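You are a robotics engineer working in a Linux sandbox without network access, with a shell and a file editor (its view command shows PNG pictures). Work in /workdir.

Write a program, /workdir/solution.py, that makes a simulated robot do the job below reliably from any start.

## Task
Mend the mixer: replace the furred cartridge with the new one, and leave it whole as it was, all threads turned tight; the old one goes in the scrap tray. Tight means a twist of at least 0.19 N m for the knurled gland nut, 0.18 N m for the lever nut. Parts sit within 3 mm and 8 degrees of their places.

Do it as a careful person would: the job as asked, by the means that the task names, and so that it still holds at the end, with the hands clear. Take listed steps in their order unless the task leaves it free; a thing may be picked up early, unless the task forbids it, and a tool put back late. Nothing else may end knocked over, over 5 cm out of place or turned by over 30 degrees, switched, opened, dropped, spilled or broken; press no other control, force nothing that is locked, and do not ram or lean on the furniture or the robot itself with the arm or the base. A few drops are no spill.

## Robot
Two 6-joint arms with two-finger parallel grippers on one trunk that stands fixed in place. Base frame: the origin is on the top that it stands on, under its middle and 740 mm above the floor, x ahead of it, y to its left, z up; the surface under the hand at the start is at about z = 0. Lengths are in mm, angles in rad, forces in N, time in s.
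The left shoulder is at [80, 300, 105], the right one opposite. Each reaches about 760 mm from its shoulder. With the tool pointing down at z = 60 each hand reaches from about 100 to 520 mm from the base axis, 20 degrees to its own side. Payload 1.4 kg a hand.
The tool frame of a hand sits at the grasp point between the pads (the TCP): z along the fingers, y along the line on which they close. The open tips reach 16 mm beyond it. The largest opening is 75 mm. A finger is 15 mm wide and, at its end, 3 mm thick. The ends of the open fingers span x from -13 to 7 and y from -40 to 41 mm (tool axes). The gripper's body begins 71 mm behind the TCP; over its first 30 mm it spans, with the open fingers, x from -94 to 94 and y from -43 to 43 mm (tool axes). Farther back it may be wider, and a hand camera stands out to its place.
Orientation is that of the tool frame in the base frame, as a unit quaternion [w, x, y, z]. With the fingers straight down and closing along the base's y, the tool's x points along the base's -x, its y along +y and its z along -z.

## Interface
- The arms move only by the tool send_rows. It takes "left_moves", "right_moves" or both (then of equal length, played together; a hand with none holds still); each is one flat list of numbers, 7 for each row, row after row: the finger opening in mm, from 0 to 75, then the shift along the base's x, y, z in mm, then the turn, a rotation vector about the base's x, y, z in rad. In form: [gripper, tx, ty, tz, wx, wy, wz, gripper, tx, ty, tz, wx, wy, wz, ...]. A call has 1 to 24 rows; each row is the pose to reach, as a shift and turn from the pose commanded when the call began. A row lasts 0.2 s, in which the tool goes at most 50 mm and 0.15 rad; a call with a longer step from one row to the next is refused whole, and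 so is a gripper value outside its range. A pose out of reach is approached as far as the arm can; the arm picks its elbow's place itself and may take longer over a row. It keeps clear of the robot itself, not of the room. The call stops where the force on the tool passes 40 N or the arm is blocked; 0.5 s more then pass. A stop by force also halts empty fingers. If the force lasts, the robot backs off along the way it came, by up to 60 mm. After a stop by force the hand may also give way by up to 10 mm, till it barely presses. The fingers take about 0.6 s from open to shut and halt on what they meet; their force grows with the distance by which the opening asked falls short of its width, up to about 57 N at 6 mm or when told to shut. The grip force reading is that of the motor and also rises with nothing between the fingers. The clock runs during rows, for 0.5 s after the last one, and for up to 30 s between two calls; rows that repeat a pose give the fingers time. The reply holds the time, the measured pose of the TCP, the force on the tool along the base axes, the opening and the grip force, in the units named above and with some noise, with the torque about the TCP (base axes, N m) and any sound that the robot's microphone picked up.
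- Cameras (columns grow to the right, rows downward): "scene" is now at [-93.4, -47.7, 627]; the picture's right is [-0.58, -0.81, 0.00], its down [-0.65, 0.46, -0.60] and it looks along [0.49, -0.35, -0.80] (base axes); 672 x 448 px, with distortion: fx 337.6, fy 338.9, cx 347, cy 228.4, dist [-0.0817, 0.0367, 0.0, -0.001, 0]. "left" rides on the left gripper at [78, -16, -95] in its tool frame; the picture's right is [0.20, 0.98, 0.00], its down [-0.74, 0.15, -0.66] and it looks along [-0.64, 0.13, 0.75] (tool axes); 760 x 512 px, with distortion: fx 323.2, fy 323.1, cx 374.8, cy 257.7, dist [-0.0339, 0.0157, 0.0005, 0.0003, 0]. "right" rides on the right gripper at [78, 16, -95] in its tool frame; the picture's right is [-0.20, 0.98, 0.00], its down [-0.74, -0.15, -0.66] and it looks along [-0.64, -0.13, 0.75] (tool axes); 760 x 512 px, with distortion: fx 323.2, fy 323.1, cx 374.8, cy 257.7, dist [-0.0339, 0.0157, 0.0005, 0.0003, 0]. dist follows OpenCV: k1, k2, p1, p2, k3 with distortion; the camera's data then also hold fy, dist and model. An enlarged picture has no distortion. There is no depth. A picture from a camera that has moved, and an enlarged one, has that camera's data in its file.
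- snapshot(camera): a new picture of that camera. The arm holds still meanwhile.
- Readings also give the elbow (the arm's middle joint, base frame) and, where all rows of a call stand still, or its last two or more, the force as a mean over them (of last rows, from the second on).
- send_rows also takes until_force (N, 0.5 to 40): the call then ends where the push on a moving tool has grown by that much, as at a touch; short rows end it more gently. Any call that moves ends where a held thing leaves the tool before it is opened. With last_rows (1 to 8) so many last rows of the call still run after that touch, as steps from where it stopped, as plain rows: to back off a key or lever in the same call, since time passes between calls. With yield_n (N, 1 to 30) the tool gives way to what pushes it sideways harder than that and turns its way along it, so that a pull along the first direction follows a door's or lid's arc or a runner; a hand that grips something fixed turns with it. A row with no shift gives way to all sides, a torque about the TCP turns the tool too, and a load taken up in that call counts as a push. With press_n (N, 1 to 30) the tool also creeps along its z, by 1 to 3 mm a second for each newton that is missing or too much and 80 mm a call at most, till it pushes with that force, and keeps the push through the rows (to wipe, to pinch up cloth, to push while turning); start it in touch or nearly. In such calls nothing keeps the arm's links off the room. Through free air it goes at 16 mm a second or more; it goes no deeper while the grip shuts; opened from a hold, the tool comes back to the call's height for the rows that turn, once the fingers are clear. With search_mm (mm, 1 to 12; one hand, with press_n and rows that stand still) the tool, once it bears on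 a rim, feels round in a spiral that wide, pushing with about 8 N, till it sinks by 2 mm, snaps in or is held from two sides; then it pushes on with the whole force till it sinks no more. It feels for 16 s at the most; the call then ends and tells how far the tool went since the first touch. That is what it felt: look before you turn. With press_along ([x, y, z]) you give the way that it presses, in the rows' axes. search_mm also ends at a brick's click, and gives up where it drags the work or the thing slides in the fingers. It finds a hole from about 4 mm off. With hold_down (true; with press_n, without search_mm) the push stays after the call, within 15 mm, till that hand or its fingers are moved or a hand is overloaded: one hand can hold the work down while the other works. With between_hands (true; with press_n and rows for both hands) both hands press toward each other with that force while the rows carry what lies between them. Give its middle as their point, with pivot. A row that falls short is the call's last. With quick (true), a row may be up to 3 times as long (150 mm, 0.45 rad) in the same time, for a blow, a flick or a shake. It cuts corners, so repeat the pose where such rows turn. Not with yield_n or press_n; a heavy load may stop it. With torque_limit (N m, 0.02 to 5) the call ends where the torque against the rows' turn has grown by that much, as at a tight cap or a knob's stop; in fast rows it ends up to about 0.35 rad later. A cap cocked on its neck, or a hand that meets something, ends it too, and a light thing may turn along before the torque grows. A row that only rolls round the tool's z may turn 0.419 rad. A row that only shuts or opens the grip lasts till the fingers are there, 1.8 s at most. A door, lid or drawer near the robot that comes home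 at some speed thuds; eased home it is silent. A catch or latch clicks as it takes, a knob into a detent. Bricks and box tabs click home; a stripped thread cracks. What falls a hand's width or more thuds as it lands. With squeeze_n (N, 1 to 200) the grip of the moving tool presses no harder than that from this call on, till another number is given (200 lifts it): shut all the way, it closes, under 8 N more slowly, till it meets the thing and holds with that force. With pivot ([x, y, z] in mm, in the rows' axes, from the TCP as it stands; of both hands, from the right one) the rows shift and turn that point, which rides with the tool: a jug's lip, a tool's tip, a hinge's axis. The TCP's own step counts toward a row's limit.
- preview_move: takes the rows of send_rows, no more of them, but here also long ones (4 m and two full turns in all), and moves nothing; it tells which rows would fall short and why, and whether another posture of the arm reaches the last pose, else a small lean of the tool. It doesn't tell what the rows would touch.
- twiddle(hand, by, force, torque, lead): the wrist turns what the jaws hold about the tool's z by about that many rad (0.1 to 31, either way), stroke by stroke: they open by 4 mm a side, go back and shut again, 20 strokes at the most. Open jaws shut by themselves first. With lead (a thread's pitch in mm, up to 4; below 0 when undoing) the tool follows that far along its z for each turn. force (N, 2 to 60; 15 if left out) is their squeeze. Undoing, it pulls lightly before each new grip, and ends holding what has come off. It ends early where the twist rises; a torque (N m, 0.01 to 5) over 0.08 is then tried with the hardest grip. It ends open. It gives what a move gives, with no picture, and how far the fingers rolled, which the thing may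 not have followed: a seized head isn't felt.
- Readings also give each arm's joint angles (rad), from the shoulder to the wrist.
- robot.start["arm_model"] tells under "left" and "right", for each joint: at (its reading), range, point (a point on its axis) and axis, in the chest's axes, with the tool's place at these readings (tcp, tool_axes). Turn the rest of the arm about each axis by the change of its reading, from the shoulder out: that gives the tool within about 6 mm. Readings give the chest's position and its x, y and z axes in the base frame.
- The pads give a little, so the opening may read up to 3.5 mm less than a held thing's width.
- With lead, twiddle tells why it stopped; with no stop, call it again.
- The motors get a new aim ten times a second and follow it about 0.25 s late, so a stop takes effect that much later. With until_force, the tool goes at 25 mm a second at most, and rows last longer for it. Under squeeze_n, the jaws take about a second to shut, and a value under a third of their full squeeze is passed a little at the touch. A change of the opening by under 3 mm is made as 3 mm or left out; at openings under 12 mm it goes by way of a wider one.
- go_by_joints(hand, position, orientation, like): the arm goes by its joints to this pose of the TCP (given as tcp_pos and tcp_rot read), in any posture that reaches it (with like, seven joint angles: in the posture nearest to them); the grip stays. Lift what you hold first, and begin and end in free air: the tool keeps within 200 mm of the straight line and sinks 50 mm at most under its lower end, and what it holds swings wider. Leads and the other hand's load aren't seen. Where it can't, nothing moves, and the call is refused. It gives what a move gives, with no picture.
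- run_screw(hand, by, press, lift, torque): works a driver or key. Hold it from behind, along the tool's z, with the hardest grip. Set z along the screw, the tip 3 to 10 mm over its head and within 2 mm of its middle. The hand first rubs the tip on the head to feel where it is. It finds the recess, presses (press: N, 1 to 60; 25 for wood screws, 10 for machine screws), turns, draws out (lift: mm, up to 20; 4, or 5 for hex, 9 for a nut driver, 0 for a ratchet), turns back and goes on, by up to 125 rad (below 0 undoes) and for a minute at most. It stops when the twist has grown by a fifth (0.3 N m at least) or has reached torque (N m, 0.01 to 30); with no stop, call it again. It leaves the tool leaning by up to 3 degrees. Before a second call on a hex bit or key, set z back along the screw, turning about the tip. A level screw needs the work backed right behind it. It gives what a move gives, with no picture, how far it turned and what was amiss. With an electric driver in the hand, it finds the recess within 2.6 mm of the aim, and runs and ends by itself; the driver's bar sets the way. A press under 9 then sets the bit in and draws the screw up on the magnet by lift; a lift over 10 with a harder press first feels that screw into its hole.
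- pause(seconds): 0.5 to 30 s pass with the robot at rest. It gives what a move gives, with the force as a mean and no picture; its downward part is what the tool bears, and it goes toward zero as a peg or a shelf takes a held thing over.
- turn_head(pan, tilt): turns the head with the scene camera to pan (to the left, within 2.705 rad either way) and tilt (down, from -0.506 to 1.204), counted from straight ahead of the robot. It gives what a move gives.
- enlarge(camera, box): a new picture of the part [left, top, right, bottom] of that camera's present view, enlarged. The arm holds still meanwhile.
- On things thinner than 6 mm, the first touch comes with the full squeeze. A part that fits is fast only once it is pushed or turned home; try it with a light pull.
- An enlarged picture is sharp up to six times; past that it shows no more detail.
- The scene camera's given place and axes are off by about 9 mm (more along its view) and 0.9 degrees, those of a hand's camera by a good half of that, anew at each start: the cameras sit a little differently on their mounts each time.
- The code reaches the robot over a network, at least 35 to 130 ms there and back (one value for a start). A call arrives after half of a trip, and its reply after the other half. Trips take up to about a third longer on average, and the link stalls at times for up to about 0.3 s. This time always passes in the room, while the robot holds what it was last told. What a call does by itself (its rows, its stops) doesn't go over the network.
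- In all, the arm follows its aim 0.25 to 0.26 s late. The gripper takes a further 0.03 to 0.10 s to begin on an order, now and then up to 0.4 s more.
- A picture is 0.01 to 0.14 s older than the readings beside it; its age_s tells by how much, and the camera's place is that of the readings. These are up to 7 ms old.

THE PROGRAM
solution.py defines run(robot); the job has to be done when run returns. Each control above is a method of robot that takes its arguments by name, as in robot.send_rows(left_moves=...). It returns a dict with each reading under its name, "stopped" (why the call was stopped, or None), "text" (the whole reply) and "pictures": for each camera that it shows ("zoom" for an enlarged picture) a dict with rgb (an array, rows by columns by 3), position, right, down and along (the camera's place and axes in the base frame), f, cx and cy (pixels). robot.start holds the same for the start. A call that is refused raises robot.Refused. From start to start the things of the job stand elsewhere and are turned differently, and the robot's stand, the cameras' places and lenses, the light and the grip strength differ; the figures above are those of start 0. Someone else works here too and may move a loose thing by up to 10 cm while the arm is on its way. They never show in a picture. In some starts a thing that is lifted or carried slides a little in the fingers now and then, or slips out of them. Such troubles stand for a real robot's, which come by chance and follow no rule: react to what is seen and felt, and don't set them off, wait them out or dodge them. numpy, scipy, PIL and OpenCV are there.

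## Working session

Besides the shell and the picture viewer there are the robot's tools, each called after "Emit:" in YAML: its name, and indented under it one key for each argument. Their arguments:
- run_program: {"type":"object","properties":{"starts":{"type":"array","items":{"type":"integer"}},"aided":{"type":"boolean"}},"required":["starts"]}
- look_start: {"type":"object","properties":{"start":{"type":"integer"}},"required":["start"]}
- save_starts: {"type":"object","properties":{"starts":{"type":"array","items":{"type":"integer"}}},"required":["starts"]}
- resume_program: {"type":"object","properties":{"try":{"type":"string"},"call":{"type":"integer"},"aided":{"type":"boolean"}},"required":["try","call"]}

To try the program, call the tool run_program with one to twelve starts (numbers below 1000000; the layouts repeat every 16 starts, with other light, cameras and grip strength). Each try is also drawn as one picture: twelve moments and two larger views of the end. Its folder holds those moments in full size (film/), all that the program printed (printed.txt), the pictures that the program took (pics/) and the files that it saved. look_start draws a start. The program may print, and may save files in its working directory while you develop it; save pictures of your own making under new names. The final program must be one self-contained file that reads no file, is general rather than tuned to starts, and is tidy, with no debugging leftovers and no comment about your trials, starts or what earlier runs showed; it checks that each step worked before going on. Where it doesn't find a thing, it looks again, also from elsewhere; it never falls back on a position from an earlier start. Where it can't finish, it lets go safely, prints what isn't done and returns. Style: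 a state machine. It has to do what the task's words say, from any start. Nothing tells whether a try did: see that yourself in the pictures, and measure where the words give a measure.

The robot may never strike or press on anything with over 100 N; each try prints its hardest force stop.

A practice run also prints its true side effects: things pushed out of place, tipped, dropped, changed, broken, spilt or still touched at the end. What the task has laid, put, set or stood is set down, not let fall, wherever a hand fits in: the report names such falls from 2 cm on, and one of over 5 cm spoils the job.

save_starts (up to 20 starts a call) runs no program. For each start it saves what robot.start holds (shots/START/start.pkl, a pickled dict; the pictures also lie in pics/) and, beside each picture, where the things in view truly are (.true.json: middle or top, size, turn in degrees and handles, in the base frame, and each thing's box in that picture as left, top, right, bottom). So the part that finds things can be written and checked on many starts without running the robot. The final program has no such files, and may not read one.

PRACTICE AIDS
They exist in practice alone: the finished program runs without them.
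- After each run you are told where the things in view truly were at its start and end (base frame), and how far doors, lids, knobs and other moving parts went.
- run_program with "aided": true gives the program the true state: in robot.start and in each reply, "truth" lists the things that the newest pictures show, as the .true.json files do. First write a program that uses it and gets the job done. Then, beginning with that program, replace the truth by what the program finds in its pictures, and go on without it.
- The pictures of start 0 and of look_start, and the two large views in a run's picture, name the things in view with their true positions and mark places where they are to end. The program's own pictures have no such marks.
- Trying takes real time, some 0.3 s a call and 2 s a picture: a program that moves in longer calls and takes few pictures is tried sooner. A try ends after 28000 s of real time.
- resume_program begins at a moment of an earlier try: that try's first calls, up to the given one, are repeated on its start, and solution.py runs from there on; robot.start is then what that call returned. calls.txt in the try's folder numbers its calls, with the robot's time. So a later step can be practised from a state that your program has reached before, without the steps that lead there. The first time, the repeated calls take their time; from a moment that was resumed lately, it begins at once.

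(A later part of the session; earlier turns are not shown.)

```bash
cd /workdir; cat dev/tr.sh; ls runs/025_start0 | head -20; cat runs/025_start0/trace.txt | grep -v "settle\|board\| grip" | cut -c1-220 | head -150
```

```text
#!/bin/sh
# tr.sh run from to
python3 - "$@" <<'P'
import sys,re
a,b=int(sys.argv[2]),int(sys.argv[3]); skip=sys.argv[4] if len(sys.argv)>4 else '^$'; n=0
for l in open('/workdir/runs/%s/trace.txt'%sys.argv[1]):
    m=re.match(r'\s*\[(\d+)\]',l)
    if m: n=int(m.group(1))
    if a<=n<=b and not l.startswith(('  File','    ')) and not re.search(skip,l): print(re.sub(r'  +',' ',l.rstrip())[:260])
P
calls.txt
film
film.png
log.pkl
o0067_hold.jpg
o0069_hold.jpg
o0090_hold.jpg
o0092_hold.jpg
o0109_hold.jpg
o0111_hold.jpg
o0126_hold.jpg
o0128_hold.jpg
o0185_hold.jpg
o0187_hold.jpg
o0202_hold.jpg
o0204_hold.jpg
o0222_hold.jpg
o0226_hold.jpg
o0234_find.jpg
o0236_find.jpg
[2] 0s == make_way  ['lev']
[3] 4s == calibrate  ['lev']
  [8] point [-0.83  0.27 -0.44] err [-0.89  0.25  0.56  1.29 -1.96 -0.43] [  9.74 -11.5    0.12   2.28  -1.1   -1.44]
  [10] point [ 0.28  0.35 -0.42] err [-1.26  0.98 -0.12  1.11 -1.93 -0.98] [  6.04 -13.89   0.23   2.25  -1.07  -1.47]
  [12] point [-0.25 -0.89  0.12] err [-1.25  0.76 -0.01  1.13 -2.03 -1.08] [  6.87 -13.13   0.3    2.26  -1.02  -1.45]
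[12] 17s == survey  ['lev']
[19] 27s == take_hold  ['lev']
[26] 38s == undo  ['lev']
  [67] hold lever nut moved [ 0.7   0.13  0.26 -0.01 -0.39 -0.  ] e0.82 w24.5 TRUE d[ 0.09 -1.22  0.29] yaw 0.0 tilt 1
[67] 137s == park lever nut ['lev']
  [69] hold lever nut moved [ 0.18 -0.03 -0.15  0.03 -0.25 -0.  ] e0.88 w24.5 TRUE d[-2.41 -3.5  -3.18] yaw -0.0 tilt 1
[75] 149s == take_hold  ['lev']
[84] 161s == pull_off  ['lev']
  [90] hold lever moved [-0.77 -0.01  0.76 -0.03  0.48  0.45] e0.75 w29.5 TRUE d[ 0.43 -0.28  0.31] yaw -0.5 tilt 0
[90] 168s == park lever ['chr']
  [92] hold lever moved [-0.01  0.03  0.09 -0.06  0.03  0.07] e0.71 w29.5 TRUE d[-6.74  3.92  2.47] yaw -0.1 tilt 0
[97] 180s == take_hold  ['chr']
[106] 193s == pull_off  ['chr']
  [109] hold chrome sleeve moved [-0.71 -0.    0.64 -0.23 -0.2   0.  ] e0.85 w56.2 TRUE d[-0.43  0.46 -0.15] yaw -0.0 tilt 0
[109] 198s == park chrome sleeve ['red']
  [111] hold chrome sleeve moved [ 0.03 -0.04 -0.05 -0.06  0.02  0.  ] e0.86 w56.2 TRUE d[-3.6   3.2   1.79] yaw -0.0 tilt 1
[116] 209s == take_hold  ['red']
[123] 219s == pull_off  ['red']
  [126] hold red ring moved [-0.09 -0.16 -0.19  0.    0.18  0.  ] e0.81 w32.5 TRUE d[ 0.24  0.27 -0.16] yaw -0.0 tilt 0
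[126] 223s == park red ring ['gla']
  [128] hold red ring moved [ 0.06  0.03 -0.06 -0.05  0.09  0.  ] e0.85 w32.5 TRUE d[-0.32 -2.53 -2.96] yaw 0.0 tilt 0
[134] 234s == take_hold  ['gla']
[141] 245s == undo  ['gla']
  [185] hold gland nut moved [ 0.92  0.18 -0.27 -0.28 -0.78  0.  ] e0.75 w49.2 TRUE d[ 1.54 -0.32 -0.38] yaw 0.0 tilt 0
[185] 351s == park gland nut ['whi']
  [187] hold gland nut moved [ 0.1   0.01 -0.03 -0.08 -0.05  0.  ] e0.77 w49.2 TRUE d[-0.7  -4.61 -3.71] yaw 0.0 tilt 1
[193] 363s == take_hold  ['whi']
[199] 373s == pull_off  ['whi']
  [202] hold white ring moved [-1.29  0.03  0.44 -0.17 -0.54  0.  ] e0.93 w33.8 TRUE d[-0.13 -0.9   0.04] yaw 0.0 tilt 0
[202] 377s == park white ring ['fur']
  [204] hold white ring moved [-0.21  0.06  0.24 -0.18  0.1   0.  ] e0.93 w33.8 TRUE d[-1.48 -3.13 -0.57] yaw 0.0 tilt 0
[210] 390s == take_hold  ['fur']
[219] 404s == pull_off  ['fur']
ribs 10.0
  [222] hold furred cartridge moved [-0.15 -0.13  0.26  0.32 -0.64  0.86] e0.60 w23.0 TRUE d[-0.38  0.02 -0.22] yaw -0.2 tilt 1
[222] 407s == scrap furred cartridge []
tray 0.77 [ 0. -3.  0.]
ribs 5.0
  [226] hold furred cartridge moved [-0.29  0.02  0.32 -0.11 -0.27 -0.42] e0.57 w23.0 TRUE d[-1.63 -7.02 -1.99] yaw -0.9 tilt 1
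[232] 423s == fetch  []
ribs -38.0
  [234] find new cartridge True [134.7  -88.01   2.61] yaw 104.6 e0.80 c0.62 TRUE d[-2.85  2.35  2.11] yaw 0.4 tilt 0
ribs 39.0
  [236] find new cartridge True [135.15 -88.36   1.78] yaw 104.7 e0.76 c0.62 TRUE d[-2.49  2.16  1.28] yaw 0.5 tilt 0
ribs 45.0
  [238] find new cartridge True [135.43 -89.13   1.63] yaw 104.7 e0.60 c0.50 TRUE d[-2.14  1.62  1.13] yaw 0.5 tilt 0
ribs 16.0
  [243] hold new cartridge moved [ 0.17  0.1   0.54  0.17 -0.4   0.73] e0.51 w22.8 TRUE d[-1.88  2.74  2.67] yaw 1.4 tilt 1
[243] 438s == fit new cartridge []
ribs 5.0
  [247] hold new cartridge moved [ 0.02 -0.04 -0.14 -0.1   0.23 -0.3 ] e0.55 w22.8 TRUE d[-1.77 -0.19 -0.25] yaw 1.3 tilt 0
ribs -4.0
  [251] hold new cartridge moved [ 0.02  0.01 -0.05  0.01  0.11 -0.04] e0.55 w22.8 TRUE d[-1.28  0.78  0.03] yaw 0.9 tilt 1
gate 22 0 16.8 [-2.02  0.68  0.    0.1   0.86  0.34] [ 0.  -0.8  1.2]
gate 13 0 7.6 [-2.39  0.66  0.    0.13  0.72 -0.33] [ 0.8  0.1 -0.1]
press 0 -0.4 [-1.45  0.15 -0.    0.12  0.58 -0.03] [0.  1.2 5.9]
seat new cartridge [-0.99  0.64  1.17  0.47 -0.09 -1.5 ] 0.80 spindle [-0.99  0.64  1.17  0.47 -0.09 -1.48] 0.80
[271] 475s == fetch  ['new']
  [273] find white ring True [ 276.96 -215.58    0.36] yaw 39.8 e0.98 c1.00 TRUE d[-0.98 -2.11  0.36] yaw -0.0 tilt 0
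  [275] find white ring True [ 275.64 -213.64   -0.43] yaw 39.8 e0.97 c1.00 TRUE d[-2.29 -0.15 -0.43] yaw -0.0 tilt 0
  [278] find white ring True [ 275.93 -214.53   -0.48] yaw 39.8 e0.98 c1.00 TRUE d[-2.   -1.05 -0.48] yaw 0.0 tilt 0
  [283] hold white ring moved [ 0.08  0.09  0.57 -0.13 -0.11  0.  ] e0.91 w33.8 TRUE d[-1.8  -0.06  0.5 ] yaw -0.0 tilt 0
[283] 494s == fit white ring ['new']
  [286] hold white ring moved [-0.06  0.02  0.05 -0.12  0.08  0.  ] e0.91 w33.8 TRUE d[-0.99 -0.32 -0.09] yaw -0.0 tilt 1
  [289] hold white ring moved [-0.01 -0.    0.02 -0.    0.04  0.  ] e0.92 w33.8 TRUE d[-0.86 -0.07  0.16] yaw -0.0 tilt 1
gate 20 0 13.3 [-1.08 -0.83  0.   -0.36  0.38  0.15] [-0.1 -0.2  1.2]
press 0 -0.6 [-1.03 -0.1  -0.   -0.12  0.01  0.17] [-1.   1.1  5.4]
seat white ring [-0.76 -0.2   0.28 -0.1   0.04 -0.11] 0.97 spindle [-0.15  0.12 -0.11  0.37 -0.34 -0.95] 0.71
[298] 512s == fetch  ['whi']
  [300] find gland nut True [ 407.34 -217.29   -2.77] yaw 33.1 e0.65 c1.00 TRUE d[-0.68 -3.89 -3.27] yaw 0.0 tilt 0
  [302] find gland nut True [ 407.   -216.97   -2.63] yaw 33.1 e0.67 c1.00 TRUE d[-1.   -3.55 -3.13] yaw -0.0 tilt 0
  [305] find gland nut True [ 406.02 -214.22   -2.57] yaw 33.1 e0.68 c1.00 TRUE d[-1.91 -0.8  -3.07] yaw 0.0 tilt 0
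  [309] hold gland nut moved [ 0.37  0.1   0.51 -0.42 -0.61  0.  ] e0.78 w49.2 TRUE d[-0.37 -2.   -1.95] yaw -0.0 tilt 0
[309] 526s == fit gland nut ['whi']
  [312] hold gland nut moved [ 0.03 -0.08 -0.05 -0.1  -0.    0.  ] e0.76 w49.2 TRUE d[-0.47  0.38  0.08] yaw -0.0 tilt 1
  [315] hold gland nut moved [ 0.15 -0.03 -0.09 -0.07 -0.05  0.  ] e0.76 w49.2 TRUE d[-0.75  0.87 -0.14] yaw -0.0 tilt 1
gate 34 0 28.3 [-0.88 -1.53  0.   -0.29  0.22 -0.38] [0.4 0.7 0.9]
gate 12 0 7.4 [-0.71  0.02  0.   -0.37  0.37 -0.02] [ 0.7 -1.1  1.3]
[327] 554s == tighten  ['gla']
seat gland nut [   0.37   -0.14    0.27    0.4     0.06 -175.82] 0.69 spindle [ 0.18 -0.68 -0.05  0.13  0.01 -1.46] 0.79
[441] 746s == fetch  ['gla']
  [443] find red ring True [360.76 -83.75  -3.18] yaw -2.4 e0.87 c1.00 TRUE d[ 0.03 -1.16 -3.68] yaw 0.0 tilt 0
  [445] find red ring True [358.55 -80.96  -3.18] yaw -2.4 e0.87 c1.00 TRUE d[-2.17  1.64 -3.68] yaw -0.0 tilt 0
  [448] find red ring True [359.09 -82.93  -3.15] yaw -2.4 e0.87 c1.00 TRUE d[-1.63 -0.34 -3.65] yaw 0.0 tilt 0
  [454] hold red ring moved [ 0.71 -0.09  0.71  0.04 -0.08 -0.  ] e0.88 w32.5 TRUE d[-1.76  1.09 -1.91] yaw -0.0 tilt 0
[454] 762s == fit red ring ['gla']
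  [457] hold red ring moved [-0.17 -0.04  0.25 -0.03  0.06  0.  ] e0.84 w32.5 TRUE d[-0.61  0.97 -0.45] yaw -0.0 tilt 0
  [460] hold red ring moved [-0.01 -0.01  0.02  0.02  0.06 -0.  ] e0.85 w32.5 TRUE d[-0.88  0.13 -0.5 ] yaw 0.0 tilt 0
gate 9 0 4.2 [-0.9   0.09  0.   -0.2   0.15 -0.43] [0.3 0.7 2.4]
press 0 -0.5 [-0.13 -0.03 -0.    0.08  0.21 -0.23] [0.1 2.4 5.3]
seat red ring [ 0.21 -0.36 -0.32 -0.05  0.04  0.02] 0.76 spindle [-0.38 -0.17  0.12  0.15 -0.15 -0.89] 0.68
[473] 783s == fetch  ['red']
  [475] find chrome sleeve True [130.58  13.17   2.4 ] yaw 15.6 e0.78 c1.00 TRUE d[-4.41  3.44  2.4 ] yaw 0.0 tilt 0
  [477] find chrome sleeve True [130.84  13.19   2.47] yaw 15.6 e0.77 c1.00 TRUE d[-4.22  3.47  2.47] yaw -0.0 tilt 0
  [479] find chrome sleeve True [132.2   12.46   2.11] yaw 15.6 e0.83 c1.00 TRUE d[-2.89  2.76  2.11] yaw 0.0 tilt 0
  [482] hold chrome sleeve moved [-0.08  0.02  0.3   0.08 -0.1   0.  ] e0.84 w56.0 TRUE d[-1.99  2.58  3.12] yaw -0.0 tilt 0
[482] 794s == fit chrome sleeve ['red']
  [485] hold chrome sleeve moved [-0.05  0.05  0.05  0.04 -0.02 -0.  ] e0.87 w56.0 TRUE d[-0.98 -1.01  0.54] yaw 0.0 tilt 0
  [488] hold chrome sleeve moved [-0.03  0.01  0.03  0.04  0.   -0.  ] e0.87 w56.0 TRUE d[-1.4  -0.65  0.76] yaw 0.0 tilt 0
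gate 45 0 39.8 [-0.71 -0.5   0.   -0.18  0.17 -0.  ] [1.8 3.1 1.3]
gate 18 0 13.7 [-1.77 -0.18  0.   -0.2   0.44  0.26] [0.3 1.1 1.6]
press 0 0.2 [-1.01 -0.39  0.   -0.04  0.2   0.01] [-0.6  1.1  4.4]
seat chrome sleeve [-0.21 -0.41  0.67 -0.02 -0.09 -0.16] 0.87 spindle [-0.46 -0.36  0.17  0.16 -0.11 -1.56] 0.69
[509] 828s == fetch  ['chr']
  [511] find lever True [150.66 139.75   5.09] yaw 79.2 e0.78 c1.00 TRUE d[-3.98  4.55  3.64] yaw -0.0 tilt 3
  [513] find lever True [152.02 138.7    4.67] yaw 79.0 e0.79 c1.00 TRUE d[-2.72  3.52  3.22] yaw -0.2 tilt 3
  [516] find lever True [151.29 138.59   3.87] yaw 79.8 e0.51 c1.00 TRUE d[-3.05  3.33  2.45] yaw 0.6 tilt 3
  [523] hold lever moved [-0.32 -0.03  1.06 -0.13  0.59 -1.01] e0.58 w29.5 TRUE d[-3.16  3.58  4.78] yaw -0.4 tilt 2
[523] 845s == fit lever ['chr']
  [526] hold lever moved [ 0.12  0.09  0.59 -0.14 -0.45  0.12] e0.65 w29.5 TRUE d[-0.74  0.23  1.27] yaw 0.3 tilt 1
  [529] hold lever moved [-0.01  0.    0.09 -0.05 -0.04  0.02] e0.67 w29.5 TRUE d[-0.57 -0.51  1.12] yaw 0.3 tilt 1
gate 23 0 17.9 [-0.8  -0.76  0.   -0.12  0.44 -0.08] [2.2 3.  0.7]
gate 14 0 8.8 [-0.09 -0.6   0.   -0.25  0.25 -0.4 ] [ 2.   2.4 -0.9]
press 0 6.4 [-1.12  0.12  0.    0.89 -0.65  0.23] [1.2 2.4 6.7]
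press 4 5.2 [-0.11 -1.28  0.    0.68 -0.6  -0.16] [-0.8 -0.3 11.6]
press 8 4.7 [-1.14 -0.4   0.    0.57 -0.5   0.09] [ 0.2 -0.4 14.4]
press 12 -0.5 [-0.32 -1.13 -0.    0.06  0.03 -0.08] [-2.5 -0.7 14.9]
press 16 -0.5 [-1.46 -0.16 -0.    0.04  0.03  0.18] [-0.1  0.7 20.6]
press 20 -2.2 [-0.92 -1.39 -0.   -0.25  0.23 -0.21] [-1.6  0.8 23.5]
seat lever [ 0.35 -0.72  0.91 -0.01  0.05 -1.65] 0.76 spindle [-0.57 -0.4   0.27  0.02 -0.    0.15] 0.45
[550] 880s == fetch  ['lev']
  [552] find lever nut True [ 386.23 -142.08   -3.09] yaw 48.3 e0.78 c1.00 TRUE d[-0.7  -1.13 -3.09] yaw 0.0 tilt 0
  [554] find lever nut True [ 386.34 -141.53   -3.51] yaw 48.3 e0.83 c1.00 TRUE d[-0.61 -0.58 -3.51] yaw -0.0 tilt 0
  [556] find lever nut True [ 385.33 -139.49   -3.38] yaw 48.3 e0.86 c0.88 TRUE d[-1.64  1.46 -3.38] yaw -0.0 tilt 0
  [560] hold lever nut moved [-0.19 -0.07  0.47 -0.04 -0.35 -0.  ] e0.88 w25.0 TRUE d[-0.72 -0.06 -1.97] yaw 0.0 tilt 0
[560] 893s == fit lever nut ['lev']
  [563] hold lever nut moved [-0.12  0.04  0.1  -0.04 -0.04  0.  ] e0.87 w25.0 TRUE d[-0.22  0.3  -0.84] yaw -0.0 tilt 1
  [567] hold lever nut moved [-0.2   0.04  0.16 -0.03  0.05  0.  ] e0.83 w25.0 TRUE d[-0.79  1.12 -0.48] yaw -0.0 tilt 1
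gate 7 0 3.5 [ 0.27 -0.15  0.   -0.07  0.26 -0.26] [1.  3.7 3. ]
[574] 913s == tighten  ['lev']
seat lever nut [-0.61  0.18  0.08  0.02 -0.04 20.6 ] 0.87 spindle [-0.46 -0.36  0.17  0.    0.   -5.55] 0.00
[734] 1166s == finish  ['lev']
The mixer is mended.
```

View /workdir/runs/025_start0/film.png

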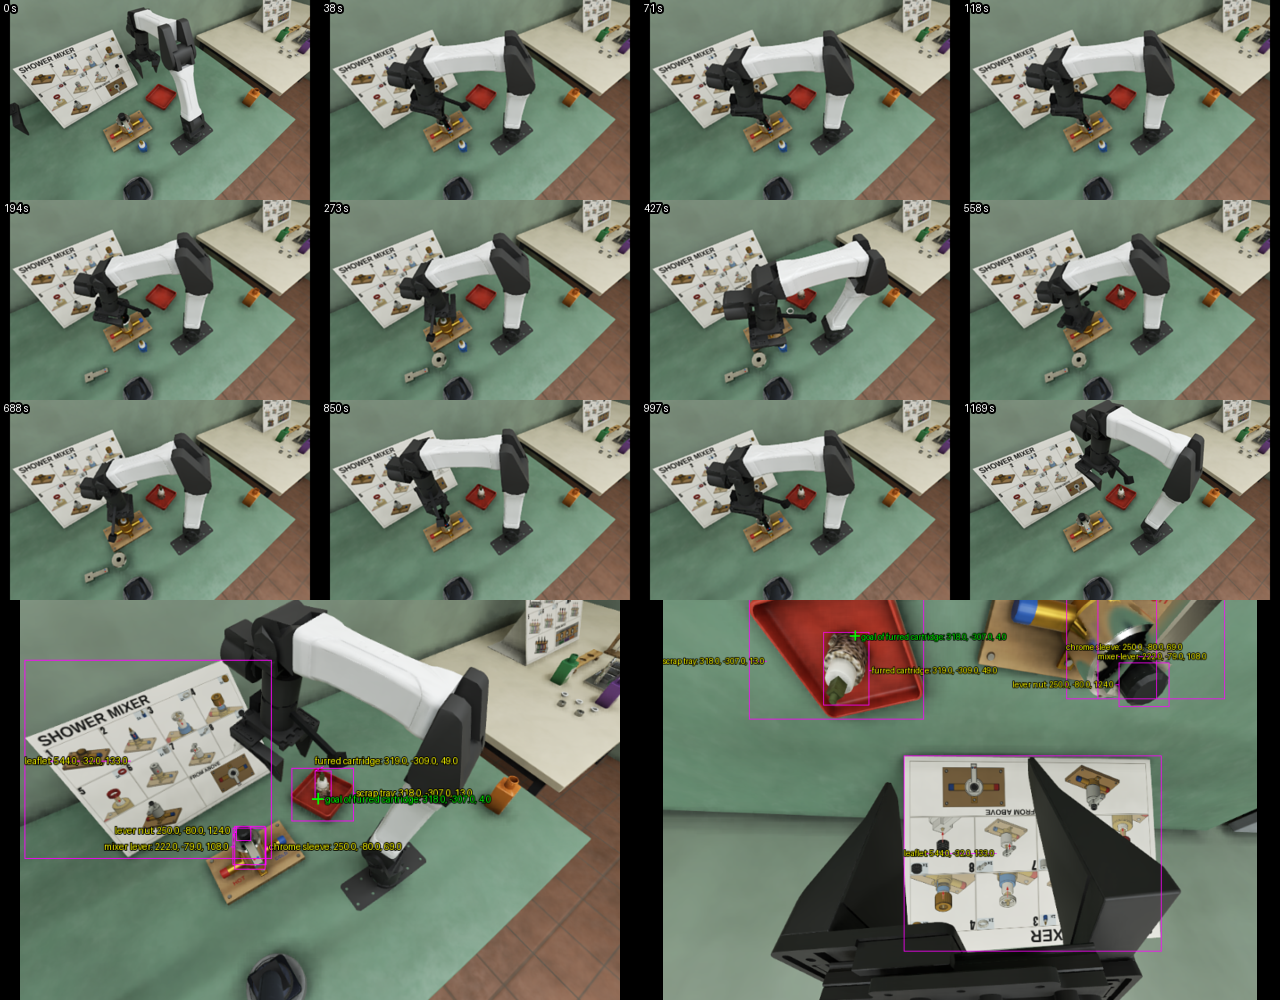

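```bash
cd /workdir; cat dev/tq.py; python3 dev/tq.py 025_start0 025_start1 025_start2 025_start3 025_start4 025_start12; cat dev/lg.py
```

```text
import sys,re; sys.path.insert(0,'dev')
from plot import *
ps=[]
for run in sys.argv[1:]:
    X=np.array(re.findall(r'(\d+\.\d\d):(-?\d\.\d\d):(-?\d+\.\d)',open('runs/%s/trace.txt'%run).read()),float)
    ps+=[panel([(X[:,0],X[:,1],1)],run+' torque',size=(900,260)),panel([(X[:,0],X[:,2],1)],run+' z',size=(900,260))]
grid(ps,2)
import sys; sys.path.insert(0,'dev')
from S import *
from builtins import print
def load(run): return pickle.load(open('runs/%s/log.pkl'%run,'rb'))
if __name__=='__main__':
  for n,name,kw,d,st in load(sys.argv[1])[int(sys.argv[2]):int(sys.argv[3])+1]:
    h=[h for h in SIDE if h+'_moves' in kw]
    if not h: print(n,name); continue
    h=h[0]; P=Pose(d[h+'_tcp_pos'],from_quaternion(d[h+'_tcp_rot'])); y=heading(P)
    print(n,'%.1f'%d['clock'],len(kw[h+'_moves'])//7,P(PINCH),'yaw %.1f'%deg(y),deg(P.R[:2,2]@turn_z(y)[:2,:2]),'F',np.array(d[h+'_force']),'T',np.array(d[h+'_wrist_torque']),d[h+'_gripper_width'],'<'.join(s for s in st if s not in('call','new','send','f'))[:40])
```

```bash
cd /workdir; dev/tr.sh 025_start1 84 175 'xxx'; python3 dev/lg.py 025_start1 98 104; python3 dev/lg.py 025_start1 158 165
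```

```text
 [86] board True [-0.46 -1.54 0.5 -0.15 -0.05 -0.25]
 [87] settle 1 [-0.24 -0.14 0.44 0.36 -0.34 -0.13]
 [89] board True [ 0.5 0.86 -0.42 0.04 0.01 0.16]
 [91] settle 2 [-0.3 0.3 -0.91 -0.09 -0.03 0.18]
 [92] grip 0 -> 29.5 [347.97 123.54 105.54] F [ 0.4 -0.5 0.1] T [ 0.02 -0.01 -0.01]
[92] 171s == pull_off ['lev']
 [100] hold lever moved [-0.37 -0.17 0.03 0.04 -0.25 0.07] e0.58 w29.5 TRUE d[-0.32 -0.41 0.09] yaw -0.6 tilt 3
[100] 182s == park lever ['chr']
 [101] stopped in row 10 (left hand): the force on the tool passed its limit at 45 N (the readings are from after the stop); the commanded pose is now the measured one
[101] TROUBLE stopped in row 10 (left hand): the force on the tool passed its limit at 45 N (the reading ['park', 'set_down', 'travel', 'follow', 'send']
park: stopped in row 10 (left hand): the force on the tool passed its limit at 45 N (the readings are from after the stop); the commanded pose is now the measured one
[101] 184s == recover lever ['chr']
[103] 188s == park lever ['chr']
 [105] hold lever moved [0. 0. 0. 0. 0. 0.] e0.18 w33.1 TRUE d[-0.97 2.23 2.43] yaw -2.0 tilt 33
 [109] grip 50 -> 50.2 [385.95 339.94 12.38] F [-2.7 2.1 0.4] T [-0.07 0.03 -0.06]
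[110] 198s == take_hold ['chr']
 [112] board True [ 0.58 0.96 0.36 0.03 -0.06 0.19]
 [115] settle 3 [ 1.91 7.15 -4.97 4.21 -2.43 2.49]
 [117] board True [-0.35 -0.96 0.03 -0.05 -0.04 -0.12]
 [123] settle 6 [ 3.95 6.84 -3.92 3.83 -2.05 2.4 ]
 [124] grip 0 -> 55.8 [348.92 122.97 73.76] F [ 2.8 -3.2 0.4] T [-0.08 0.11 -0.02]
[124] 216s == pull_off ['chr']
 [135] hold chrome sleeve moved [-1.4 -0.03 1.53 1.06 0.05 -0. ] e0.75 w55.8 TRUE d[0.01 2.19 0.27] yaw 0.0 tilt 7
[135] 231s == park chrome sleeve ['red']
 [137] hold chrome sleeve moved [ 0.03 -0.2 -0.05 0.56 0.01 -0. ] e0.82 w55.8 TRUE d[-1.33 -2.99 2.98] yaw -0.0 tilt 6
 [141] grip 75 -> 74.9 [152.64 58.44 37.53] F [ 0.5 -0.6 1.3] T [ 0.06 0.04 -0.05]
[142] 242s == take_hold ['red']
 [144] board True [-0.9 -0.23 -0.25 0.07 0.15 -0.17]
 [147] settle 3 [ 4.05 7.29 -3.52 4.1 -2.58 2.24]
 [149] board True [ 0.89 0.24 0.18 -0.04 -0.15 0.07]
 [155] settle 6 [ 5.82 6.09 0.76 3.45 -3.12 2.4 ]
 [156] grip 0 -> 32.6 [350.35 123.42 91.22] F [ 0.6 -0.7 0.8] T [-0.03 0.05 -0.06]
[156] 260s == pull_off ['red']
 [159] hold red ring moved [0.52 0.1 0.42 0.17 0.45 0. ] e0.61 w32.6 TRUE d[ 1.08 1.12 -0.9 ] yaw 0.0 tilt 8
[159] 264s == park red ring ['gla']
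 [161] hold red ring moved [ 3.09 0.05 6.33 -0.01 -6.42 0. ] e0.60 w32.4 TRUE d[-8.2 -1.68 -8.42] yaw 0.0 tilt 29
 [162] stopped in row 21 (left hand): the force on the tool passed its limit at 43 N (the readings are from after the stop); the commanded pose is now the measured one
[162] TROUBLE stopped in row 21 (left hand): the force on the tool passed its limit at 43 N (the reading ['park', 'set_down', 'slide', 'follow', 'send']
park: stopped in row 21 (left hand): the force on the tool passed its limit at 43 N (the readings are from after the stop); the commanded pose is now the measured one
[162] 272s == recover red ring ['gla']
[164] 276s == park red ring ['gla']
 [166] hold red ring moved [ 0.11 0. 0. -0.01 0.88 0. ] e0.53 w32.4 TRUE d[-2.8 -2.28 0.97] yaw -0.0 tilt 7
 [170] grip 54 -> 53.3 [235.96 180.33 7.57] F [1.9 1.9 3. ] T [-0.05 0.02 0. ]
[171] 287s == take_hold ['gla']
 [173] board True [-0.52 -0.38 0.04 0. 0.03 -0.08]
98 179.5 4 [353.42 118.06 115.31] yaw 0.7 [12.41 -0.75] F [ -0.3  -1.1 -16.9] T [ 0.02 -0.05 -0.02] 29.5 follow<slide<pull<pull_off<run<run
99 181.5 7 [350.7  118.02 113.89] yaw 0.8 [9.72 1.29] F [ -4.3   3.4 -15.6] T [-0.04 -0.06 -0.06] 29.5 follow<slide<lift_clear<run<run<<module>
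100 enlarge
101 184.3 13 [354.62 123.29 112.26] yaw -2.7 [  5.05 -29.8 ] F [-5.8 -2.4 -2.5] T [-0.14 -0.06 -0.02] 33.3 follow<travel<set_down<park<run<run
102 185.3 2 [353.52 120.54 113.39] yaw -1.8 [  4.48 -27.92] F [-4.4 -1.3 -2.5] T [-0.08 -0.06 -0.08] 33.3 bear<recover<run<run<<module><_run_code
103 187.5 8 [356.54 123.6  147.9 ] yaw -0.1 [  3.31 -23.81] F [-5.3  0.6 -4. ] T [-0.08 -0.03 -0.04] 33.3 follow<slide<rise<withdraw<recover<run
104 190.8 13 [389.47 330.33  21.75] yaw 7.5 [12.12  5.19] F [ 3.9 -0.4 -1.5] T [-0.03  0.01  0.02] 33.1 follow<travel<set_down<park<run<run
158 263.9 8 [356.52 123.38 136.79] yaw -24.8 [13.39  8.05] F [-4.7  2.5 -2.6] T [-0.01 -0.04  0.03] 32.6 follow<slide<lift_clear<run<run<<module>
159 enlarge
160 267.4 12 [336.39 116.09  87.47] yaw 3.9 [33.17 -5.42] F [ 4.3 -1.2 23.6] T [ 0.19 -0.03  0.08] 32.4 follow<travel<set_down<park<run<run
161 enlarge
162 272.4 21 [343.03 115.85  94.76] yaw 3.0 [32.51 -5.02] F [-0.8 -0.7  7.7] T [0.21 0.   0.03] 32.4 follow<slide<set_down<park<run<run
163 273.4 2 [343.87 115.62  95.99] yaw 2.9 [32.72 -5.07] F [-2.2  2.4  4.5] T [ 0.09 -0.01  0.07] 32.4 bear<recover<run<run<<module><_run_code
164 275.8 9 [339.77 119.01 136.37] yaw 3.2 [31.42 -3.89] F [-2.   2.1 -2.4] T [ 0.01 -0.04 -0.01] 32.4 follow<slide<rise<withdraw<recover<run
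165 279.4 14 [234.63 168.45  10.1 ] yaw -36.8 [5.62 4.51] F [0.6 0.7 2.5] T [0.06 0.   0.03] 32.4 follow<travel<set_down<park<run<run
```

View /tmp/m.png

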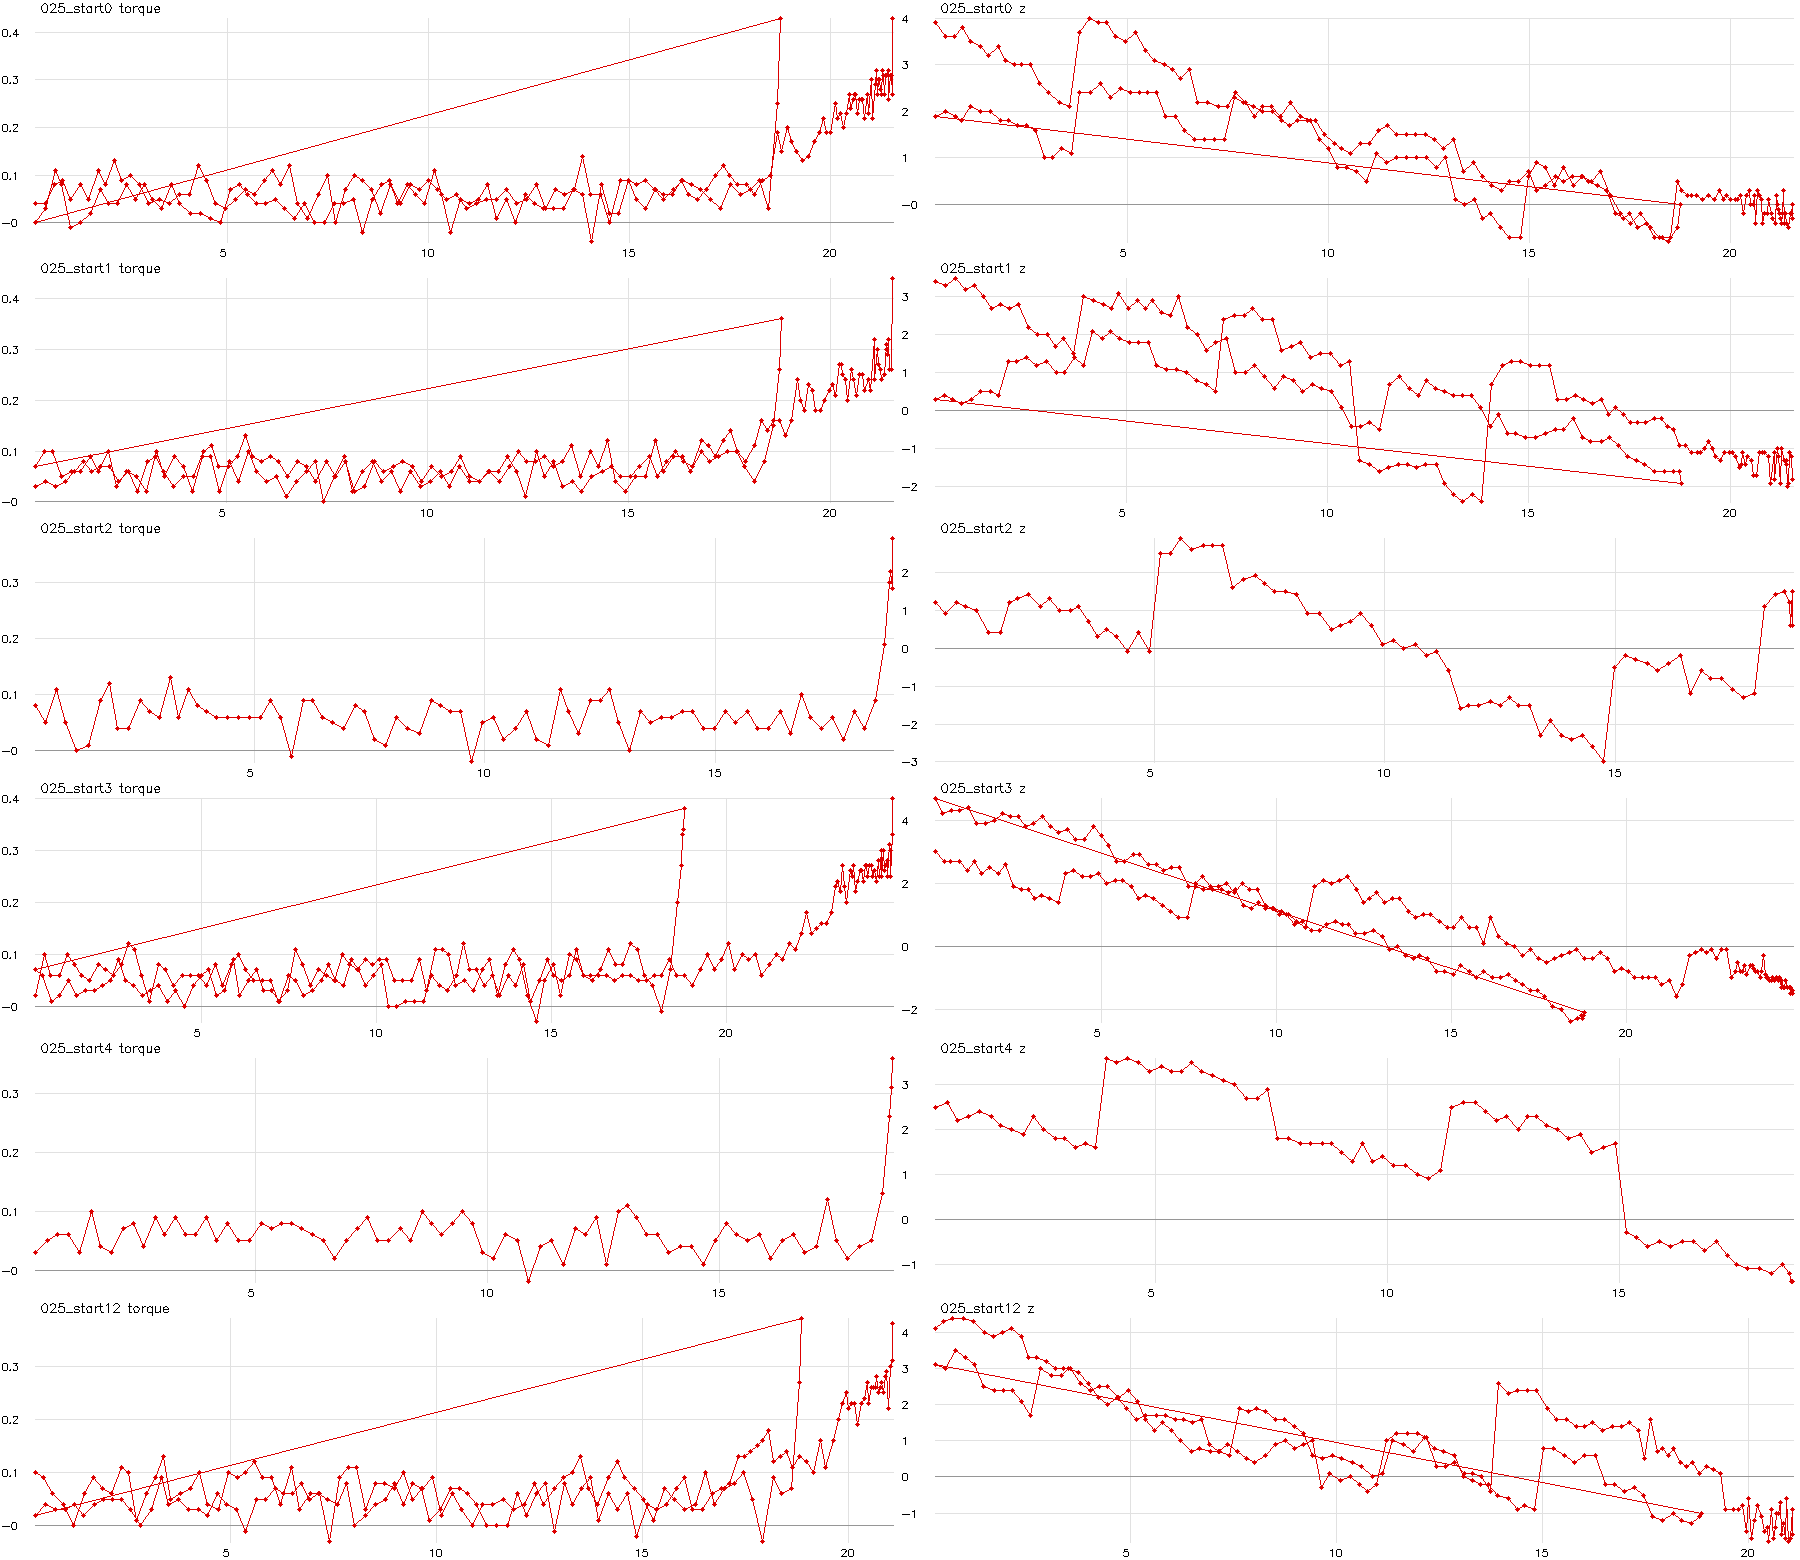

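```bash
cd /workdir; python3 dev/lg.py 025_start1 92 99; echo; dev/tr.sh 025_start13 19 180 'xxx' | cut -c1-200; python3 dev/lg.py 025_start13 42 52;  python3 dev/lg.py 025_start13 155 168
```

```text
92 171.2 1 [352.29 117.98 107.1 ] yaw 0.5 [12.3  -0.62] F [ 0.4 -0.5  0.1] T [ 0.02 -0.01 -0.01] 29.5 grip<close_on<take_hold<run<run
93 172.6 4 [352.16 117.68 107.28] yaw 0.4 [11.74 -0.16] F [-2.3  2.5 -5. ] T [-0.05 -0.06 -0.01] 29.5 follow<slide<pull<pull_off<run<run
94 173.9 4 [352.59 118.34 108.78] yaw 0.6 [11.85 -0.4 ] F [-0.4  0.  -9.3] T [-0.02 -0.07  0.  ] 29.5 follow<slide<pull<pull_off<run<run
95 175.3 4 [351.89 117.48 109.08] yaw 0.3 [11.85 -0.15] F [ -1.6   1.9 -14.2] T [-0.06 -0.02  0.  ] 29.5 follow<slide<pull<pull_off<run<run
96 176.7 4 [352.71 118.34 109.59] yaw 0.6 [11.96 -0.4 ] F [ -0.5   0.4 -15.3] T [-0.02 -0.07 -0.05] 29.5 follow<slide<pull<pull_off<run<run
97 178.1 4 [352.24 117.33 110.09] yaw 0.3 [12.08 -0.37] F [ -1.6   1.2 -17.3] T [-0.04 -0.06  0.03] 29.5 follow<slide<pull<pull_off<run<run
98 179.5 4 [353.42 118.06 115.31] yaw 0.7 [12.41 -0.75] F [ -0.3  -1.1 -16.9] T [ 0.02 -0.05 -0.02] 29.5 follow<slide<pull<pull_off<run<run
99 181.5 7 [350.7  118.02 113.89] yaw 0.8 [9.72 1.29] F [ -4.3   3.4 -15.6] T [-0.04 -0.06 -0.06] 29.5 follow<slide<lift_clear<run<run<<module>

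[21] 26s == take_hold ['lev']
 [23] board True [ 0.21 0.2 0.62 0.12 -0.06 -0.17]
 [23] settle 0 [-0.93 -0.93 -0.01 -0.23 0.09 0.61]
 [25] board True [-0.31 0.42 -0.04 -0.06 -0.02 0.24]
 [30] settle 5 [ 0.22 -0.43 0.66 0.17 -0.38 -0.01]
 [31] grip 0 -> 24.3 [ 318.26 -178.43 124.07] F [0.7 1.2 0.2] T [-0.03 0.02 0.01]
[31] 39s == undo ['lev']
 [34] grip 46 -> 45.4 [ 309.76 -179.88 125.07] F [-0.9 -0.1 0.9] T [-0.06 0.01 -0.01]
 [37] settle 2 [ 0.69 0.72 0.23 0.31 -0.2 0.1 ]
 [38] grip 0 -> 24.3 [ 316.36 -179.59 124.03] F [0.7 0.3 1.6] T [ 0.21 -0.29 -0.03]
 [42] grip 46 -> 45.4 [ 314.46 -180.16 124.43] F [-0.3 -1. -0.5] T [-0.02 -0.03 -0.03]
 [45] settle 2 [ 0.48 0.04 -0.12 0.02 -0.09 -0. ]
 [46] grip 0 -> 24.8 [ 318.56 -185.95 124.22] F [-0.8 -1.5 0.1] T [ 0.29 -0.65 -0.09]
 [47] stopped in row 8 (right hand): the held thing left the tool; the commanded pose is now the measured one
[47] TROUBLE stopped in row 8 (right hand): the held thing left the tool; the commanded pose is now the ['_run_code', 'undo', 'screw', 'follow', 'send']
undo: stopped in row 8 (right hand): the held thing left the tool; the commanded pose is now the measured one
[47] 75s == recover ['lev']
 [49] grip 18 -> 18.1 [ 335.14 -191.21 125.42] F [0.3 0.6 0.6] T [-0.01 -0.04 0. ]
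[50] 79s == take_hold ['lev']
 [52] board True [ 0.69 -0.69 0.25 0. -0.1 -0.36]
 [53] settle 1 [ 0.54 0.25 0.5 -0.15 -0.08 -1.2 ]
 [55] board True [-0.48 0.6 -0.18 -0.01 0.04 0.15]
 [61] settle 6 [-0.73 0.17 0.15 -0.34 -0.11 -0.66]
 [62] grip 0 -> 24.3 [ 321.24 -176.73 124.48] F [ 0.4 -0.9 0.3] T [ 0.22 -0.01 -0.02]
[62] 93s == undo ['lev']
 [65] grip 46 -> 45.4 [ 310.69 -174.12 124.62] F [3.2 0.9 2.1] T [0. 0.02 0.04]
 [68] settle 2 [-0.73 0.29 -0.59 0.42 -0.07 -0.62]
 [69] grip 0 -> 24.6 [ 316.93 -179.91 123.93] F [0.9 1. 1. ] T [-0.19 0.16 0.03]
 [73] grip 46 -> 45.6 [ 314.36 -179.93 124.45] F [3.2 0.4 2.3] T [0.03 0.05 0. ]
 [76] settle 2 [-0.29 0.97 -0.62 0.18 -0.38 -0.82]
 [77] grip 0 -> 24.8 [ 316.42 -179.33 124.42] F [ 0.8 -0.6 0.1] T [ 0.16 -0.16 0.02]
 [81] grip 46 -> 45.9 [ 314.72 -180.65 124.08] F [3.9 1.3 1.5] T [-0.02 0.07 0.06]
 [83] settle 1 [-0.66 0.79 -1.28 0.31 0.14 -0.99]
 [84] grip 0 -> 24.6 [ 316.53 -179.86 124.24] F [-0.4 0.6 0. ] T [ 0.11 -0.19 0.03]
 [88] grip 46 -> 45.6 [ 314.93 -180.72 124.64] F [ 3.1 -0.1 1.3] T [0.02 0.06 0.03]
 [90] settle 1 [-0.46 0.31 0.36 0.42 -0.31 -0.99]
 [91] grip 0 -> 24.6 [ 316.71 -179.97 126. ] F [ 1.6 0.1 -0.8] T [-0.18 0.27 0.05]
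 [95] grip 46 -> 45.6 [ 314.9 -180.38 125.76] F [3.7 0.3 1.8] T [0.03 0.04 0.05]
 [98] settle 2 [-0.78 0.81 -0.47 0.29 -0.43 -0.57]
 [99] grip 0 -> 24.6 [ 316.61 -179.53 125.96] F [-1.1 -0.5 0.2] T [ 0. -0.02 0.03]
 [103] hold lever nut moved [ 1.74 -0.35 -0.1 0.11 0.26 -0. ] e0.43 w24.6 TRUE d[ 0.47 0.72 -1.15] yaw -0.0 tilt 1
[103] 176s == park lever nut ['lev']
 [105] hold lever nut moved [-0.15 -0.46 0.31 0.11 -0.34 -0. ] e0.74 w24.6 TRUE d[-2.47 3.34 0.73] yaw -0.0 tilt 1
 [109] grip 46 -> 45.6 [ 193.65 -103.91 9.3 ] F [-0.1 -1.5 0.4] T [ 0.05 -0.03 0.02]
[110] 186s == take_hold ['lev']
 [112] board True [-0.9 1.76 0.05 0.2 0.01 0.22]
 [113] settle 1 [-0.45 1.07 0.38 -0.22 0.3 -1.09]
 [115] board True [ 0.65 -0.43 -0.26 -0.04 -0.07 -0.06]
 [121] settle 6 [ 0.23 -0.01 0.16 -0.47 -0.38 -0.9 ]
 [122] grip 0 -> 29.7 [ 318.98 -178.39 106.6 ] F [ 0.2 -0.7 0. ] T [-0.02 -0.06 0.05]
[122] 201s == pull_off ['lev']
 [129] hold lever moved [-2.45 -0.8 2.62 0.24 -0.63 -0.18] e0.67 w29.7 TRUE d[-1.01 -0.19 2. ] yaw 0.0 tilt 1
[129] 209s == park lever ['chr']
 [131] hold lever moved [ 0.31 -0.14 -0.2 -0.08 -0.23 -0.05] e0.68 w29.7 TRUE d[-8.43 4.16 2.84] yaw 0.1 tilt 2
 [135] grip 50 -> 49.7 [229.95 54.52 10.24] F [ 0. -1.2 1.1] T [-0.02 -0.05 0. ]
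[136] 220s == take_hold ['chr']
 [138] board True [ 0.08 -0.62 0. -0.13 -0.01 -0.03]
 [139] settle 1 [-0.3 1.5 0.36 -0.29 -0.06 -0.81]
 [141] board True [-0.19 -0.8 -0.15 -0.05 0.09 -0.07]
 [143] settle 2 [-0.19 0.33 0.34 -0.15 -0.14 -0.92]
 [144] grip 0 -> 56.2 [ 318.19 -178.18 78.29] F [-0.6 -0.3 -1. ] T [ 0.05 -0.01 0.03]
[144] 231s == pull_off ['chr']
 [147] hold chrome sleeve moved [-1.09 -1.1 0.74 -0.01 -0.11 0. ] e0.90 w56.2 TRUE d[-1.67 -1.16 -0.37] yaw -0.0 tilt 1
[147] 235s == park chrome sleeve ['red']
 [149] hold chrome sleeve moved [ 0. -0.02 0.01 -0.05 -0.02 0. ] e0.73 w56.2 TRUE d[-5.37 2.26 0.7 ] yaw 0.0 tilt 1
 [153] grip 75 -> 75.1 [284.9 -6.64 39.26] F [ 0.3 -0.4 0.3] T [0.04 0.01 0.04]
[154] 246s == take_hold ['red']
 [156] board True [ 0.28 0.44 0.07 0.05 -0.08 0.07]
 [157] settle 1 [ 0.21 1.57 0.5 -0.32 -0.33 -0.33]
 [159] board True [-0.07 -0.2 0.06 -0.02 0.02 -0.01]
 [163] settle 4 [-0.27 0.37 -0.52 -0.04 -0.28 -0.86]
 [164] grip 0 -> 48.3 [ 317.69 -177.41 90.68] F [1.3 1.3 2.7] T [-0.1 -0.09 -0.02]
[164] TROUBLE the fingers missed the red ring ['_run_module_as_main', '_run_code', 'take_hold', 'close_on']
take_hold: the fingers missed the red ring
[164] 258s == recover ['red']
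 [165] stopped in row 2 (right hand): the held thing left the tool; the commanded pose is now the measured one
[165] TROUBLE stopped in row 2 (right hand): the held thing left the tool; the commanded pose is now the ['_run_module_as_main', '_run_code', 'recover', 'bear', 'send']
recover: stopped in row 2 (right hand): the held thing left the tool; the commanded pose is now the measured one
[165] 258s == recover ['red']
 [167] grip 51 -> 51.0 [ 317.54 -178.26 92.92] F [-0.5 -0.6 0.6] T [-0.03 -0.06 0.05]
[168] 263s == take_hold ['red']
 [170] board True [ 0.08 0.35 0.2 0.05 -0.05 0.02]
 [170] settle 0 [-0.5 -0.39 -0.01 -0.17 0.27 0.1 ]
 [172] board True [ 0.11 0.05 0.24 0.01 -0.04 0.01]
 [176] settle 4 [-0.49 -0.1 -0.04 0.16 0.16 0.16]
 [177] stopped in row 1 (right hand): the held thing left the tool; the commanded pose is now the measured one
[177] TROUBLE stopped in row 1 (right hand): the held thing left the tool; the commanded pose is now the ['_run_code', 'take_hold', 'close_on', 'grip', 'send']
take_hold: stopped in row 1 (right hand): the held thing left the tool; the commanded pose is now the measured one
[177] 272s == give_up ['red']
 [178] grip 75 -> 74.8 [ 316.61 -177.54 92.92] F [ 0.2 -0.6 0.5] T [0.03 0.02 0.02]
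Not done: the furred cartridge is not in the tray; the new cartridge is not fitted; the chrome sleeve is not fitted; the lever is not fitted; the lever nut is not fitted
42 62.5 1 [ 300.89 -185.61  119.98] yaw 124.5 [11.52  2.81] F [-0.3 -1.  -0.5] T [-0.02 -0.03 -0.03] 45.4 grip<let_go<regrip<undo<run
43 66.4 17 [ 301.18 -190.02  118.96] yaw -68.1 [12.79 -3.81] F [-4.1 -0.8 -1.2] T [ 0.04  0.06 -0.03] 45.6 follow<swing<regrip<undo<run<run
44 67.6 3 [ 301.55 -185.7   119.51] yaw -67.2 [11.97 -3.36] F [1.9 0.4 0.4] T [-0.01 -0.01 -0.01] 45.4 settle<regrip<undo<run<run
45 68.7 3 [ 303.46 -185.08  119.41] yaw -67.2 [12.08 -2.89] F [ 0.6 -0.6 -0.7] T [ 0.02 -0.01 -0.02] 45.4 settle<regrip<undo<run<run
46 72.9 1 [ 302.72 -191.35  119.79] yaw -68.7 [13.61 -3.33] F [-0.8 -1.5  0.1] T [ 0.29 -0.65 -0.09] 24.8 grip<close_on<regrip<undo<run
47 75.4 18 [ 319.6  -196.73  120.34] yaw -27.0 [14.26 -3.77] F [0.1 0.1 0.2] T [-0.01 -0.01  0.04] 0.0 follow<screw<undo<run<run<<module>
48 76.3 2 [ 320.01 -196.75  120.34] yaw -27.7 [14.38 -3.66] F [ 0.1  0.4 -0.3] T [ 0.03 -0.06  0.04] 0.0 bear<recover<run<run<<module><_run_code
49 77.3 1 [ 320.   -196.95  120.34] yaw -27.8 [14.4  -3.64] F [0.3 0.6 0.6] T [-0.01 -0.04  0.  ] 18.1 grip<recover<run<run<<module>
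50 78.8 5 [ 318.21 -197.66  137.93] yaw -28.7 [13.91 -4.25] F [-2.9 -1.5 -2. ] T [-0.01 -0.01  0.03] 18.1 follow<slide<rise<withdraw<recover<run
51 82.3 14 [ 302.31 -185.24  143.33] yaw 26.0 [ 8.05 -0.68] F [3.4 0.9 0.7] T [-0.05  0.01 -0.05] 45.9 follow<travel<approach<take_hold<run<run
52 snapshot
155 248.3 11 [ 302.75 -185.59  133.03] yaw 25.7 [ 8.12 -0.91] F [3.7 2.  2.2] T [-0.04  0.02 -0.05] 53.7 follow<travel<approach<take_hold<run<run
156 snapshot
157 249.6 3 [ 304.78 -184.47  132.85] yaw 26.5 [ 8.64 -1.2 ] F [ 2.1  0.3 -0.6] T [-0.01  0.01  0.04] 53.7 settle<approach<take_hold<run<run
158 251.6 7 [ 301.83 -186.41   84.23] yaw 26.1 [ 7.97 -1.02] F [-0.3  0.7  1.2] T [-0.03 -0.01  0.04] 53.7 follow<slide<approach<take_hold<run<run
159 snapshot
160 252.8 3 [ 304.06 -184.5    86.37] yaw 26.2 [ 9.13 -1.06] F [ 0.3 -0.5  0.4] T [-0.02 -0.03  0.03] 53.7 settle<approach<take_hold<run<run
161 254.0 3 [ 302.63 -185.71   85.75] yaw 26.0 [ 8.6  -0.81] F [1.  0.8 0.4] T [0.   0.03 0.  ] 53.7 settle<approach<take_hold<run<run
162 255.2 3 [ 303.19 -185.2    85.76] yaw 25.9 [ 8.83 -0.85] F [-0.7 -0.3 -1.2] T [ 0.06 -0.03  0.05] 53.7 settle<approach<take_hold<run<run
163 256.3 3 [ 303.39 -185.6    85.76] yaw 26.0 [ 8.83 -0.86] F [-1.2  0.2 -0.7] T [ 0.02 -0.02  0.04] 53.7 settle<approach<take_hold<run<run
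164 257.5 1 [ 302.85 -183.96   85.65] yaw 25.8 [ 8.77 -0.6 ] F [1.3 1.3 2.7] T [-0.1  -0.09 -0.02] 48.3 grip<close_on<take_hold<run<run
165 258.4 2 [ 301.77 -183.51   87.56] yaw 25.0 [ 8.94 -0.34] F [ 0.2 -1.1  1.4] T [ 0.02 -0.01  0.04] 36.7 bear<recover<run<run<<module><_run_code
166 259.3 2 [ 301.87 -183.71   87.56] yaw 25.0 [ 8.94 -0.34] F [-0.8  0.1 -0.1] T [0.01 0.02 0.01] 32.9 bear<recover<run<run<<module><_run_code
167 260.3 1 [ 302.62 -184.91   87.76] yaw 25.0 [ 8.95 -0.81] F [-0.5 -0.6  0.6] T [-0.03 -0.06  0.05] 51.0 grip<recover<run<run<<module>
168 262.8 10 [ 302.92 -185.46  138.34] yaw 24.9 [ 8.48 -0.82] F [-2.7 -1.2 -2.3] T [-0.02 -0.02 -0.04] 51.0 follow<slide<rise<withdraw<recover<run
```

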